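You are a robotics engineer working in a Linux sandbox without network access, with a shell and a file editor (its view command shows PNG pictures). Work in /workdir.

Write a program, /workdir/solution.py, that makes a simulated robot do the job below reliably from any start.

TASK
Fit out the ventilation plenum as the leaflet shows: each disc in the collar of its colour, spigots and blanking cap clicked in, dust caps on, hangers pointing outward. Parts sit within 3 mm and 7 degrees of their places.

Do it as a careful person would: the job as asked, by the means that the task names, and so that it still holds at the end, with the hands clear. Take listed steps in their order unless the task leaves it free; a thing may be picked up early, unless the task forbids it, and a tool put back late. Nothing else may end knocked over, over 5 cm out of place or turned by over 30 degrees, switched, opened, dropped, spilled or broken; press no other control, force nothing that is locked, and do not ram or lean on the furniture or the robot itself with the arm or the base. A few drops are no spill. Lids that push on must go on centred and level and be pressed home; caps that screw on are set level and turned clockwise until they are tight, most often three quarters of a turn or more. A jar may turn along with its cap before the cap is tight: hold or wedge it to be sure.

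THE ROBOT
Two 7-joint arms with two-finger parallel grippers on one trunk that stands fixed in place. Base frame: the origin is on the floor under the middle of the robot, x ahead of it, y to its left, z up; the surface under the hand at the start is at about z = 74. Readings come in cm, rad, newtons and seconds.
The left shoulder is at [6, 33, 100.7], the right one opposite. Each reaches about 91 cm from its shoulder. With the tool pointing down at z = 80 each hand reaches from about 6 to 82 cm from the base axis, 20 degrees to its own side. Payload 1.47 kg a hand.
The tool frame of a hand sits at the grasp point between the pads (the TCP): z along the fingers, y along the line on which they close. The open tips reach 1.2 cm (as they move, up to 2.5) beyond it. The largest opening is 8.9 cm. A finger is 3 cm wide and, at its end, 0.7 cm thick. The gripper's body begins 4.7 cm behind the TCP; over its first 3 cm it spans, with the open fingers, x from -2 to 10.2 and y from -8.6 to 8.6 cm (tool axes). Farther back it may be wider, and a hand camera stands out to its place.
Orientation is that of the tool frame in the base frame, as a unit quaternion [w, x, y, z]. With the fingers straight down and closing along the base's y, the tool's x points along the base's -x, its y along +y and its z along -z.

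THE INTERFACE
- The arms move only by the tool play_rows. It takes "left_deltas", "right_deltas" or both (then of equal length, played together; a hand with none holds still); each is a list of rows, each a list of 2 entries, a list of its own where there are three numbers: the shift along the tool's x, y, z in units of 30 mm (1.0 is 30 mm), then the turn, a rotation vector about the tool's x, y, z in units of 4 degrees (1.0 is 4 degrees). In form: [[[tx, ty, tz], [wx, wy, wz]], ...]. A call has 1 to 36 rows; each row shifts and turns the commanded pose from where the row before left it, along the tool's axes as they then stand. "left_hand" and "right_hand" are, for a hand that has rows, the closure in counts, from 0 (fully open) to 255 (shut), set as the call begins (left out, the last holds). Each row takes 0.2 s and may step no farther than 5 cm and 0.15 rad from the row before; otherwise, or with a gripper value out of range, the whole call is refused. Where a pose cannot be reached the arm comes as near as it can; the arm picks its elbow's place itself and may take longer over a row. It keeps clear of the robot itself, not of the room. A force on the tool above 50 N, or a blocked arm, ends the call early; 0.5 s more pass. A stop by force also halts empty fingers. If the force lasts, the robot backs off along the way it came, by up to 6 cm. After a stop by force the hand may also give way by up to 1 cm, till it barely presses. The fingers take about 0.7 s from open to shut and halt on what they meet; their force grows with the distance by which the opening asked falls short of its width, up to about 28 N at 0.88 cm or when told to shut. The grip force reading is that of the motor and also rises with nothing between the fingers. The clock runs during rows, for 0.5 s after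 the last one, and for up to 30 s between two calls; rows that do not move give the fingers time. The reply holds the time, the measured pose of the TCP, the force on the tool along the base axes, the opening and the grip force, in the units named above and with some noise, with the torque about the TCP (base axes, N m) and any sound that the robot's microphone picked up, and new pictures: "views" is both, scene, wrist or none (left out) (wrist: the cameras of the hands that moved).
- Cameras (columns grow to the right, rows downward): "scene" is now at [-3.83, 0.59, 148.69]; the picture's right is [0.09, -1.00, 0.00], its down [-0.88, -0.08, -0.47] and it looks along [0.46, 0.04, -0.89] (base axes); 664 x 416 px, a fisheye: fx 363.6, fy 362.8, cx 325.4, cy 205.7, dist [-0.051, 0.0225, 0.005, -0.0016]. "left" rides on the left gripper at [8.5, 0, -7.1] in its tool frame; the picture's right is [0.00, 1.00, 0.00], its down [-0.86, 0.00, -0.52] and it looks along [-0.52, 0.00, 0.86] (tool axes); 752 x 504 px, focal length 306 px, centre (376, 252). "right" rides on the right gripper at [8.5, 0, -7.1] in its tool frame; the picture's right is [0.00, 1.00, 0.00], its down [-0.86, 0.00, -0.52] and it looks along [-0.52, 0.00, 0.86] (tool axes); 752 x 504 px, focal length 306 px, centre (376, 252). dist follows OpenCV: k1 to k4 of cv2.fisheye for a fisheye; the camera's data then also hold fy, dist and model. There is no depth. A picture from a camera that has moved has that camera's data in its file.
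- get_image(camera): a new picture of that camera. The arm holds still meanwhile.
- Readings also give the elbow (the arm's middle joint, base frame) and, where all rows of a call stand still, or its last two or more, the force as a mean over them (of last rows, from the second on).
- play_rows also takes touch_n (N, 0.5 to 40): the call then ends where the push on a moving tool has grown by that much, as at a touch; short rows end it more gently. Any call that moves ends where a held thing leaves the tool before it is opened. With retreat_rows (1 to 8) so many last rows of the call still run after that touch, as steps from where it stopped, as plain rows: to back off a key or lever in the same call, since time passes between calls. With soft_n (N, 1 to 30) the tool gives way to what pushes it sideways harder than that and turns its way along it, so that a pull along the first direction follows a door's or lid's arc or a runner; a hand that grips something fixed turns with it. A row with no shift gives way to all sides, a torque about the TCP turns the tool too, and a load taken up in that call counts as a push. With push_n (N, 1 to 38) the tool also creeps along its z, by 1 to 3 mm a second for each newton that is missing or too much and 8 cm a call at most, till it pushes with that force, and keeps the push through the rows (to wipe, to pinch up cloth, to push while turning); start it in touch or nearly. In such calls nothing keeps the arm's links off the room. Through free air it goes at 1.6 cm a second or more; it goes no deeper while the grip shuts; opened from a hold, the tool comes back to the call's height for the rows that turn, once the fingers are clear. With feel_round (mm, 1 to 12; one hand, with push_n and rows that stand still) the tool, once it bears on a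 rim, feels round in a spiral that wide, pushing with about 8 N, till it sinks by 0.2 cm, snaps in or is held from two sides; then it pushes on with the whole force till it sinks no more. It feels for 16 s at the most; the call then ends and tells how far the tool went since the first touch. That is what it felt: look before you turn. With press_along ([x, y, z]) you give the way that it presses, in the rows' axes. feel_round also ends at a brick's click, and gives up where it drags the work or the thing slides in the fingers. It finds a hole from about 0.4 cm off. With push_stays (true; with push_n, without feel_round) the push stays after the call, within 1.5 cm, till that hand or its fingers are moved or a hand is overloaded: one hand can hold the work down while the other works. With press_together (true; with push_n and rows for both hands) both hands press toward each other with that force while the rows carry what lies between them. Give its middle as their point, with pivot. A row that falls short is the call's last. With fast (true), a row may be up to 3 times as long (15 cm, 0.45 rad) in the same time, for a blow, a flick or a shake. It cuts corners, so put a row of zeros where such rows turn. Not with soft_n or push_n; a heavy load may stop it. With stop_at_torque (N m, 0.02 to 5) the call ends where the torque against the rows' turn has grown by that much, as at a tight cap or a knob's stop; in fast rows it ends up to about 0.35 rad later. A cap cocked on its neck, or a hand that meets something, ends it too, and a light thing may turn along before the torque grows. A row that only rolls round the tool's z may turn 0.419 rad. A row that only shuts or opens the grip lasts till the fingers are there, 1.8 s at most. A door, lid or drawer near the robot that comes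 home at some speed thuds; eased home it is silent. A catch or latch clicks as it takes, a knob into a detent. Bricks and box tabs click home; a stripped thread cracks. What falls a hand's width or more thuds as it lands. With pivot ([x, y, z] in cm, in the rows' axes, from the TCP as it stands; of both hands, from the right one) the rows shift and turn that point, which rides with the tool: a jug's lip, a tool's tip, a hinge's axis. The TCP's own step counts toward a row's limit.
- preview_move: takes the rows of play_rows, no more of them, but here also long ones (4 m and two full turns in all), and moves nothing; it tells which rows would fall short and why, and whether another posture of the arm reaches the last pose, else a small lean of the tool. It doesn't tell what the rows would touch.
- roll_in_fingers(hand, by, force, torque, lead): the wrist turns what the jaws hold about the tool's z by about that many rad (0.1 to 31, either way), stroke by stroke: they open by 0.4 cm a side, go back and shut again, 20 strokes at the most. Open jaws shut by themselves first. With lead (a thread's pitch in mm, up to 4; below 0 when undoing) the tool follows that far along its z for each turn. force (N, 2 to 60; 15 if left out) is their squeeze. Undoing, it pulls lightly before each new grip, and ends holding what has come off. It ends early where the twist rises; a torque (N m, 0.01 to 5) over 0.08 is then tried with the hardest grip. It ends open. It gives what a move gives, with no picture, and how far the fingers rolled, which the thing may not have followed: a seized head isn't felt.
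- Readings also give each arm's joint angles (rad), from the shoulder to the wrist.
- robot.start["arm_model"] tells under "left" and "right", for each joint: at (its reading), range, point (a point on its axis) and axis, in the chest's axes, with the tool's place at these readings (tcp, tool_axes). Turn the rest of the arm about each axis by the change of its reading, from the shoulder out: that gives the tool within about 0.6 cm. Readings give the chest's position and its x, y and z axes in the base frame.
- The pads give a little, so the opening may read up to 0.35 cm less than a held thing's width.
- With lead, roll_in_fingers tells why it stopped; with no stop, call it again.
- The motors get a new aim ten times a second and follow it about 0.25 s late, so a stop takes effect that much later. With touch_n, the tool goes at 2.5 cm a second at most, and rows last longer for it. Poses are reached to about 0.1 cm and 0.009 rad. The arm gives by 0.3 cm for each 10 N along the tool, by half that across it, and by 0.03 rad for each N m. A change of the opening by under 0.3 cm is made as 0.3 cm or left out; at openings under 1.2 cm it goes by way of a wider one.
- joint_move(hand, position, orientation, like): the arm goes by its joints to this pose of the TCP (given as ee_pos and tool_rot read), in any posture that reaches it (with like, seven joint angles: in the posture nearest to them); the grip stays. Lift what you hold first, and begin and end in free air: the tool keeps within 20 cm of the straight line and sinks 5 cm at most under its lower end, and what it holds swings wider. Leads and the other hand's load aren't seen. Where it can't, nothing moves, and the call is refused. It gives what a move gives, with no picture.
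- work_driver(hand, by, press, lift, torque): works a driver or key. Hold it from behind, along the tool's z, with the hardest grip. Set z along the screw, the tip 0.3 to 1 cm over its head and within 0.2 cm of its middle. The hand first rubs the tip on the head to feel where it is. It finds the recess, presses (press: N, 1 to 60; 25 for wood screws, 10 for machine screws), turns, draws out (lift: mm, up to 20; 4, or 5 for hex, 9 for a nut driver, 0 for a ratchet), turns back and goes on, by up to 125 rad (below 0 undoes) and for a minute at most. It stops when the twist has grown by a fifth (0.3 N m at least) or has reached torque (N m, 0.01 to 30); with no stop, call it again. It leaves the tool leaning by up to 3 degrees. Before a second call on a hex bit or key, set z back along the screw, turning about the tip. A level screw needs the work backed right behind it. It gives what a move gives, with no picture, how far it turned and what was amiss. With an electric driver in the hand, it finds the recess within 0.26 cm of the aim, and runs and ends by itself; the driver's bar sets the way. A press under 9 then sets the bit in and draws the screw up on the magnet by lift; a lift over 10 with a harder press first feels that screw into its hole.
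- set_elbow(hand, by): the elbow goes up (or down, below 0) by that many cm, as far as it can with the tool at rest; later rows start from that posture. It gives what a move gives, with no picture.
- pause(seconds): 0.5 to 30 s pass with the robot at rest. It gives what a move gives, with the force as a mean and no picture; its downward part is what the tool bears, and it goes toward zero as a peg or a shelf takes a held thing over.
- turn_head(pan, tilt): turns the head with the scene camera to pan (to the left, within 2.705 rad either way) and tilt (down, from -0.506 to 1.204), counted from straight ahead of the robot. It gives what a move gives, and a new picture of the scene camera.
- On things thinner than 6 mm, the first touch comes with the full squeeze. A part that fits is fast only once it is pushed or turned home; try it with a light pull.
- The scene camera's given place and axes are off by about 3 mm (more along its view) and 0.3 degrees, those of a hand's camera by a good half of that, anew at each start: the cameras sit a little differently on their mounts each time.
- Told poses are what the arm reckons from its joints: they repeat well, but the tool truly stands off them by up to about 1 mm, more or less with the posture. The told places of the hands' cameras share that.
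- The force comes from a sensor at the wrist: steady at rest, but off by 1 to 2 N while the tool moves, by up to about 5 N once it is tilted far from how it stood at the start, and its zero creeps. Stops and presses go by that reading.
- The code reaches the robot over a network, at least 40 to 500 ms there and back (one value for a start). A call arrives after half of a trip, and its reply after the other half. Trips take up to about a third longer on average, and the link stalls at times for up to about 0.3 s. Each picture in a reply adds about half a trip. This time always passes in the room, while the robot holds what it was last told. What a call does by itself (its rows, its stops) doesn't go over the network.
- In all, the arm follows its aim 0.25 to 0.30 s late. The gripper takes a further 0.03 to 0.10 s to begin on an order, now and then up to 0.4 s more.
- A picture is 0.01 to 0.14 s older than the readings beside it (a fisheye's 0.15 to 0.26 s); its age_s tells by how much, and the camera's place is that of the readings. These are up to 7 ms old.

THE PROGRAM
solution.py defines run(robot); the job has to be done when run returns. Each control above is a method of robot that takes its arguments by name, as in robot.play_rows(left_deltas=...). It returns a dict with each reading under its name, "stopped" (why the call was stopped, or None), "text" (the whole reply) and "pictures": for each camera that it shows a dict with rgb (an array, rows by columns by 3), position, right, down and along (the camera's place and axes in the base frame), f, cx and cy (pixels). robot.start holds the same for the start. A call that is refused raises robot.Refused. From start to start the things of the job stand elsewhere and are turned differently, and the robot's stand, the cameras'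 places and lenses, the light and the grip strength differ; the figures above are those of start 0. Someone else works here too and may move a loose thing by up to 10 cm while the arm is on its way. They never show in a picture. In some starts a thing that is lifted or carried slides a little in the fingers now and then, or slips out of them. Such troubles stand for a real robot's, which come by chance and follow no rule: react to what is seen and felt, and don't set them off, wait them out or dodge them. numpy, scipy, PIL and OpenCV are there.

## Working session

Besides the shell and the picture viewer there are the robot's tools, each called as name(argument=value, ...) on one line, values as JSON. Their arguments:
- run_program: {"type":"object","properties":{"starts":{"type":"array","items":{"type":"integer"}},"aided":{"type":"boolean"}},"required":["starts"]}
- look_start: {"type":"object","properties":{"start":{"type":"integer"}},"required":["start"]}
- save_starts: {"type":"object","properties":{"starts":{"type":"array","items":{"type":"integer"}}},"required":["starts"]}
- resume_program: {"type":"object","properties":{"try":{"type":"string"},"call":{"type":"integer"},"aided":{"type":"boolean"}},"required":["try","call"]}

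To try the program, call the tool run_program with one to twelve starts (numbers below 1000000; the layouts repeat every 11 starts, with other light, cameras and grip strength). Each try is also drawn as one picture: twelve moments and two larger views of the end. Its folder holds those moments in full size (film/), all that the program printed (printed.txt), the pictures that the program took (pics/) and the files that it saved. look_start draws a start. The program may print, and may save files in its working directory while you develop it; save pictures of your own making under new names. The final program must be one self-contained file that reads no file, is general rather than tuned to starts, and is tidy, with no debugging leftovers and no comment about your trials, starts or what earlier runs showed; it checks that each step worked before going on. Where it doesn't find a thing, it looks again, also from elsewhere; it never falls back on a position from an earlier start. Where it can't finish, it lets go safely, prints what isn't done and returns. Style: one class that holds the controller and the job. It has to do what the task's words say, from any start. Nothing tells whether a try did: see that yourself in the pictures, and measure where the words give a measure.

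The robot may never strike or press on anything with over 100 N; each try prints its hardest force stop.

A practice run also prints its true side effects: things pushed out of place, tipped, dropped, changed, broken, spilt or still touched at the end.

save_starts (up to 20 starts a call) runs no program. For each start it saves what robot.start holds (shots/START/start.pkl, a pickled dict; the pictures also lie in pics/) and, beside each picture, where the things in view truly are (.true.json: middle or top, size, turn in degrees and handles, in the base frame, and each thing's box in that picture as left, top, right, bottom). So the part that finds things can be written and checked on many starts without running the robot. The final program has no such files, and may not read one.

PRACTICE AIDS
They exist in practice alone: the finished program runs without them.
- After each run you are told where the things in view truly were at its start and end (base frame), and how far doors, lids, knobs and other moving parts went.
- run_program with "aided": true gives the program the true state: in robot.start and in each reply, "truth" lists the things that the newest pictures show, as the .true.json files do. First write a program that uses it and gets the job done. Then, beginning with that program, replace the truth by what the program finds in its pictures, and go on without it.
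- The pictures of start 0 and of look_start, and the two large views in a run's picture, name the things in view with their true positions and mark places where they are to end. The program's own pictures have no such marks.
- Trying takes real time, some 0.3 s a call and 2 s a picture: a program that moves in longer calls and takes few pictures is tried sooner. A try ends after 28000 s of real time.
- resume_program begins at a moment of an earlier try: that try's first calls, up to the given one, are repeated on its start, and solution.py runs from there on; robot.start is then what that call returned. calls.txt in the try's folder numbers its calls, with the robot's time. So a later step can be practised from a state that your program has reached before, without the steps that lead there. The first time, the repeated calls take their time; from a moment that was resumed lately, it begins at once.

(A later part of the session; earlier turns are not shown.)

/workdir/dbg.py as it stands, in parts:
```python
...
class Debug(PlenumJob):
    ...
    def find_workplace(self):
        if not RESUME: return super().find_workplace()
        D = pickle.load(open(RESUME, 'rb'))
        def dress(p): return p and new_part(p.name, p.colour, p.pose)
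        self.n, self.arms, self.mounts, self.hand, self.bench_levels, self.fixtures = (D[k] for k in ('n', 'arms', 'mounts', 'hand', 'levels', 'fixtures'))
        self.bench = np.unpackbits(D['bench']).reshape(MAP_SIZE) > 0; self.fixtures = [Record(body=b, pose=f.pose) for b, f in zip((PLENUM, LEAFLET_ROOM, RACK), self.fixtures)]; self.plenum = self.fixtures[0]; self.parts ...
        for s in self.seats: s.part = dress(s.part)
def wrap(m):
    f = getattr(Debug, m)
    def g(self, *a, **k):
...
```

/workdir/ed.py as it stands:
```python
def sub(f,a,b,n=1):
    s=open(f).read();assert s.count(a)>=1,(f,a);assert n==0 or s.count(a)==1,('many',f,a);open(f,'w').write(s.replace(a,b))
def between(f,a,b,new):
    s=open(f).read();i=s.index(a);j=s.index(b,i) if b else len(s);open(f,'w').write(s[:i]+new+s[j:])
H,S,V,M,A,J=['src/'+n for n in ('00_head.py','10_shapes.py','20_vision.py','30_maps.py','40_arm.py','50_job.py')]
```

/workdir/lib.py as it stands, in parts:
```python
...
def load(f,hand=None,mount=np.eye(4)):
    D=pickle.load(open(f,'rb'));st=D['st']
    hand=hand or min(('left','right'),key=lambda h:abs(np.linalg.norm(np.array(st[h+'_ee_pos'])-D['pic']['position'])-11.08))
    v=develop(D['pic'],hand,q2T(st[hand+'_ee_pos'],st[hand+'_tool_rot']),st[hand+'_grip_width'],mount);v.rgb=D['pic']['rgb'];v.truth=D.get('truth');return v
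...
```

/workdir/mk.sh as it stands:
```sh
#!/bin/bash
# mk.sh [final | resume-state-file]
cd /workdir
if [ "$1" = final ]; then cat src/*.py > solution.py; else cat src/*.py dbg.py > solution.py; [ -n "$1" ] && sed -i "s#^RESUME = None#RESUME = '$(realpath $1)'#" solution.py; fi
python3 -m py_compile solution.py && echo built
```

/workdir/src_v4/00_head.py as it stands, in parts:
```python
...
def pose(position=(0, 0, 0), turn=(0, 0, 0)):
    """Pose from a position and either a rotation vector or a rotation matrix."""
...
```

```bash
cd /workdir && export OMP_NUM_THREADS=1 OPENBLAS_NUM_THREADS=1; grep -n "^ 182.*pick(" runs/015_start7/log.txt | cut -c1-200; python3 - <<'E'
from ed import *
sub('dbg.py',"        for s in self.seats: s.part = dress(s.part)\n","        for s in self.seats: s.part = dress(s.part)\n        self.doubt = D.get('doubt')\n")
from lib import *
D=pickle.load(open('runs/015_start7/state_182.pkl','rb'))
print([(p.name,p.pose[:2,3]) for p in D['parts']],D['hand'])
E
sed -n 185,192p runs/015_start7/calls.txt | cut -c1-150
```

```text
476: 182  355.1  pick(plan(0.4 right grey spigot (69.52,-23.74,74.03 y-4 t0.0) -> (38.81,4.02,81.91 y45 t0.0) seat w5.6 lean 0))
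[('dust cap', array([27.87, -0.48])), ('dust cap', array([37.09, 34.78])), ('spigot', array([59.61, 32.48])), ('spigot', array([ 42.52, -37.75])), ('spigot', array([ 69.52, -23.74])), ('spigot', array([28.57, 10.46])), ('dust cap', array([ 43.72, -29.58])), ('dust cap', array([26.63, -9.96])), ('dust cap', array([ 30.81, -30.5 ]))] left
185 361.2 s get_image
186 363.0 s play_rows
187 366.1 s play_rows
188 367.8 s play_rows
189 370.3 s play_rows
190 371.7 s play_rows
191 373.4 s play_rows
192 373.6 s get_image
```

```bash
cd /workdir && export OMP_NUM_THREADS=1 OPENBLAS_NUM_THREADS=1; python3 - <<'E'
from lib import *
D=pickle.load(open('runs/015_start7/state_182.pkl','rb'))
D['parts']=[p for p in D['parts'] if abs(p.pose[0,3]-69.52)>.1];D.update(n=189,hand='right',doubt=np.array([59.5,-14.8,87.]))
pickle.dump(D,open('v/s189.pkl','wb'))
E
./mk.sh v/s189.pkl
```

```text
built
```

resume_program(try="015_start7", call=189, aided=true)

```text
start 7: the program ran to its end; ended at 724 s after 169 calls; force stops 1, the hardest at 50 N; side effects: none; picture: runs/017_start7/film.png
truly, at the start (base frame, cm): green restrictor disc middle [63.1, -34.7, 75.1], turned -121.0 degrees; red dust cap middle [43.7, -29.6, 75.6], turned 92.0 degrees; blue restrictor disc middle [27.4, 25.9, 75.1], turned 13.0 degrees; red dust cap middle [26.6, -10.0, 75.6], turned 15.0 degrees; yellow restrictor disc middle [59.9, 16.0, 75.1], turned 18.0 degrees; red dust cap middle [27.8, -0.5, 75.6], turned 53.0 degrees; purple restrictor disc middle [39.3, 54.7, 75.1], turned -42.0 degrees; red dust cap middle [37.1, 34.8, 75.6], turned 39.0 degrees; orange restrictor disc middle [27.6, -19.7, 75.1], turned -23.0 degrees; red dust cap middle [30.7, -30.5, 75.6], turned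 -30.0 degrees; hanger bracket middle [36.9, -16.8, 74.2], turned 65.0 degrees; hanger bracket middle [58.1, 0.8, 74.2], turned 164.0 degrees; duct spigot middle [59.6, 32.4, 76.7], turned 179.0 degrees; black blanking cap middle [26.6, 51.0, 75.6], turned -46.0 degrees; duct spigot middle [51.7, 55.6, 76.7], turned -8.0 degrees; duct spigot middle [28.6, 10.4, 76.7], turned 32.0 degrees
truly, at the end (base frame, cm): red dust cap middle [38.8, 4.1, 87.8], turned 90.0 degrees; red dust cap middle [47.1, 12.5, 87.8], turned -90.0 degrees; red dust cap middle [47.1, -4.5, 87.8], turned 90.0 degrees; red dust cap middle [38.8, 12.5, 87.8], turned -90.0 degrees; red dust cap middle [38.8, -4.4, 87.8], turned 90.0 degrees; hanger bracket middle [42.6, -11.4, 81.2], turned -90.0 degrees; hanger bracket middle [42.6, 19.5, 81.2], turned 90.0 degrees; duct spigot middle [38.8, -4.5, 84.6], turned 104.0 degrees; black blanking cap middle [47.0, 4.0, 83.5], turned -90.0 degrees; duct spigot middle [38.7, 12.5, 84.6], turned -4.0 degrees; duct spigot middle [38.7, 4.0, 84.6], turned -87.0 degrees; duct spigot middle [47.1, -4.5, 84.6], turned 138.0 degrees; duct spigot middle [47.0, 12.5, 84.6], turned -166.0 degrees
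spigot: there is no room for the fingers
dust cap: the part left the fingers
The plenum is fitted out.
t 723.7 calls 358 cpu 61 MB 106
```

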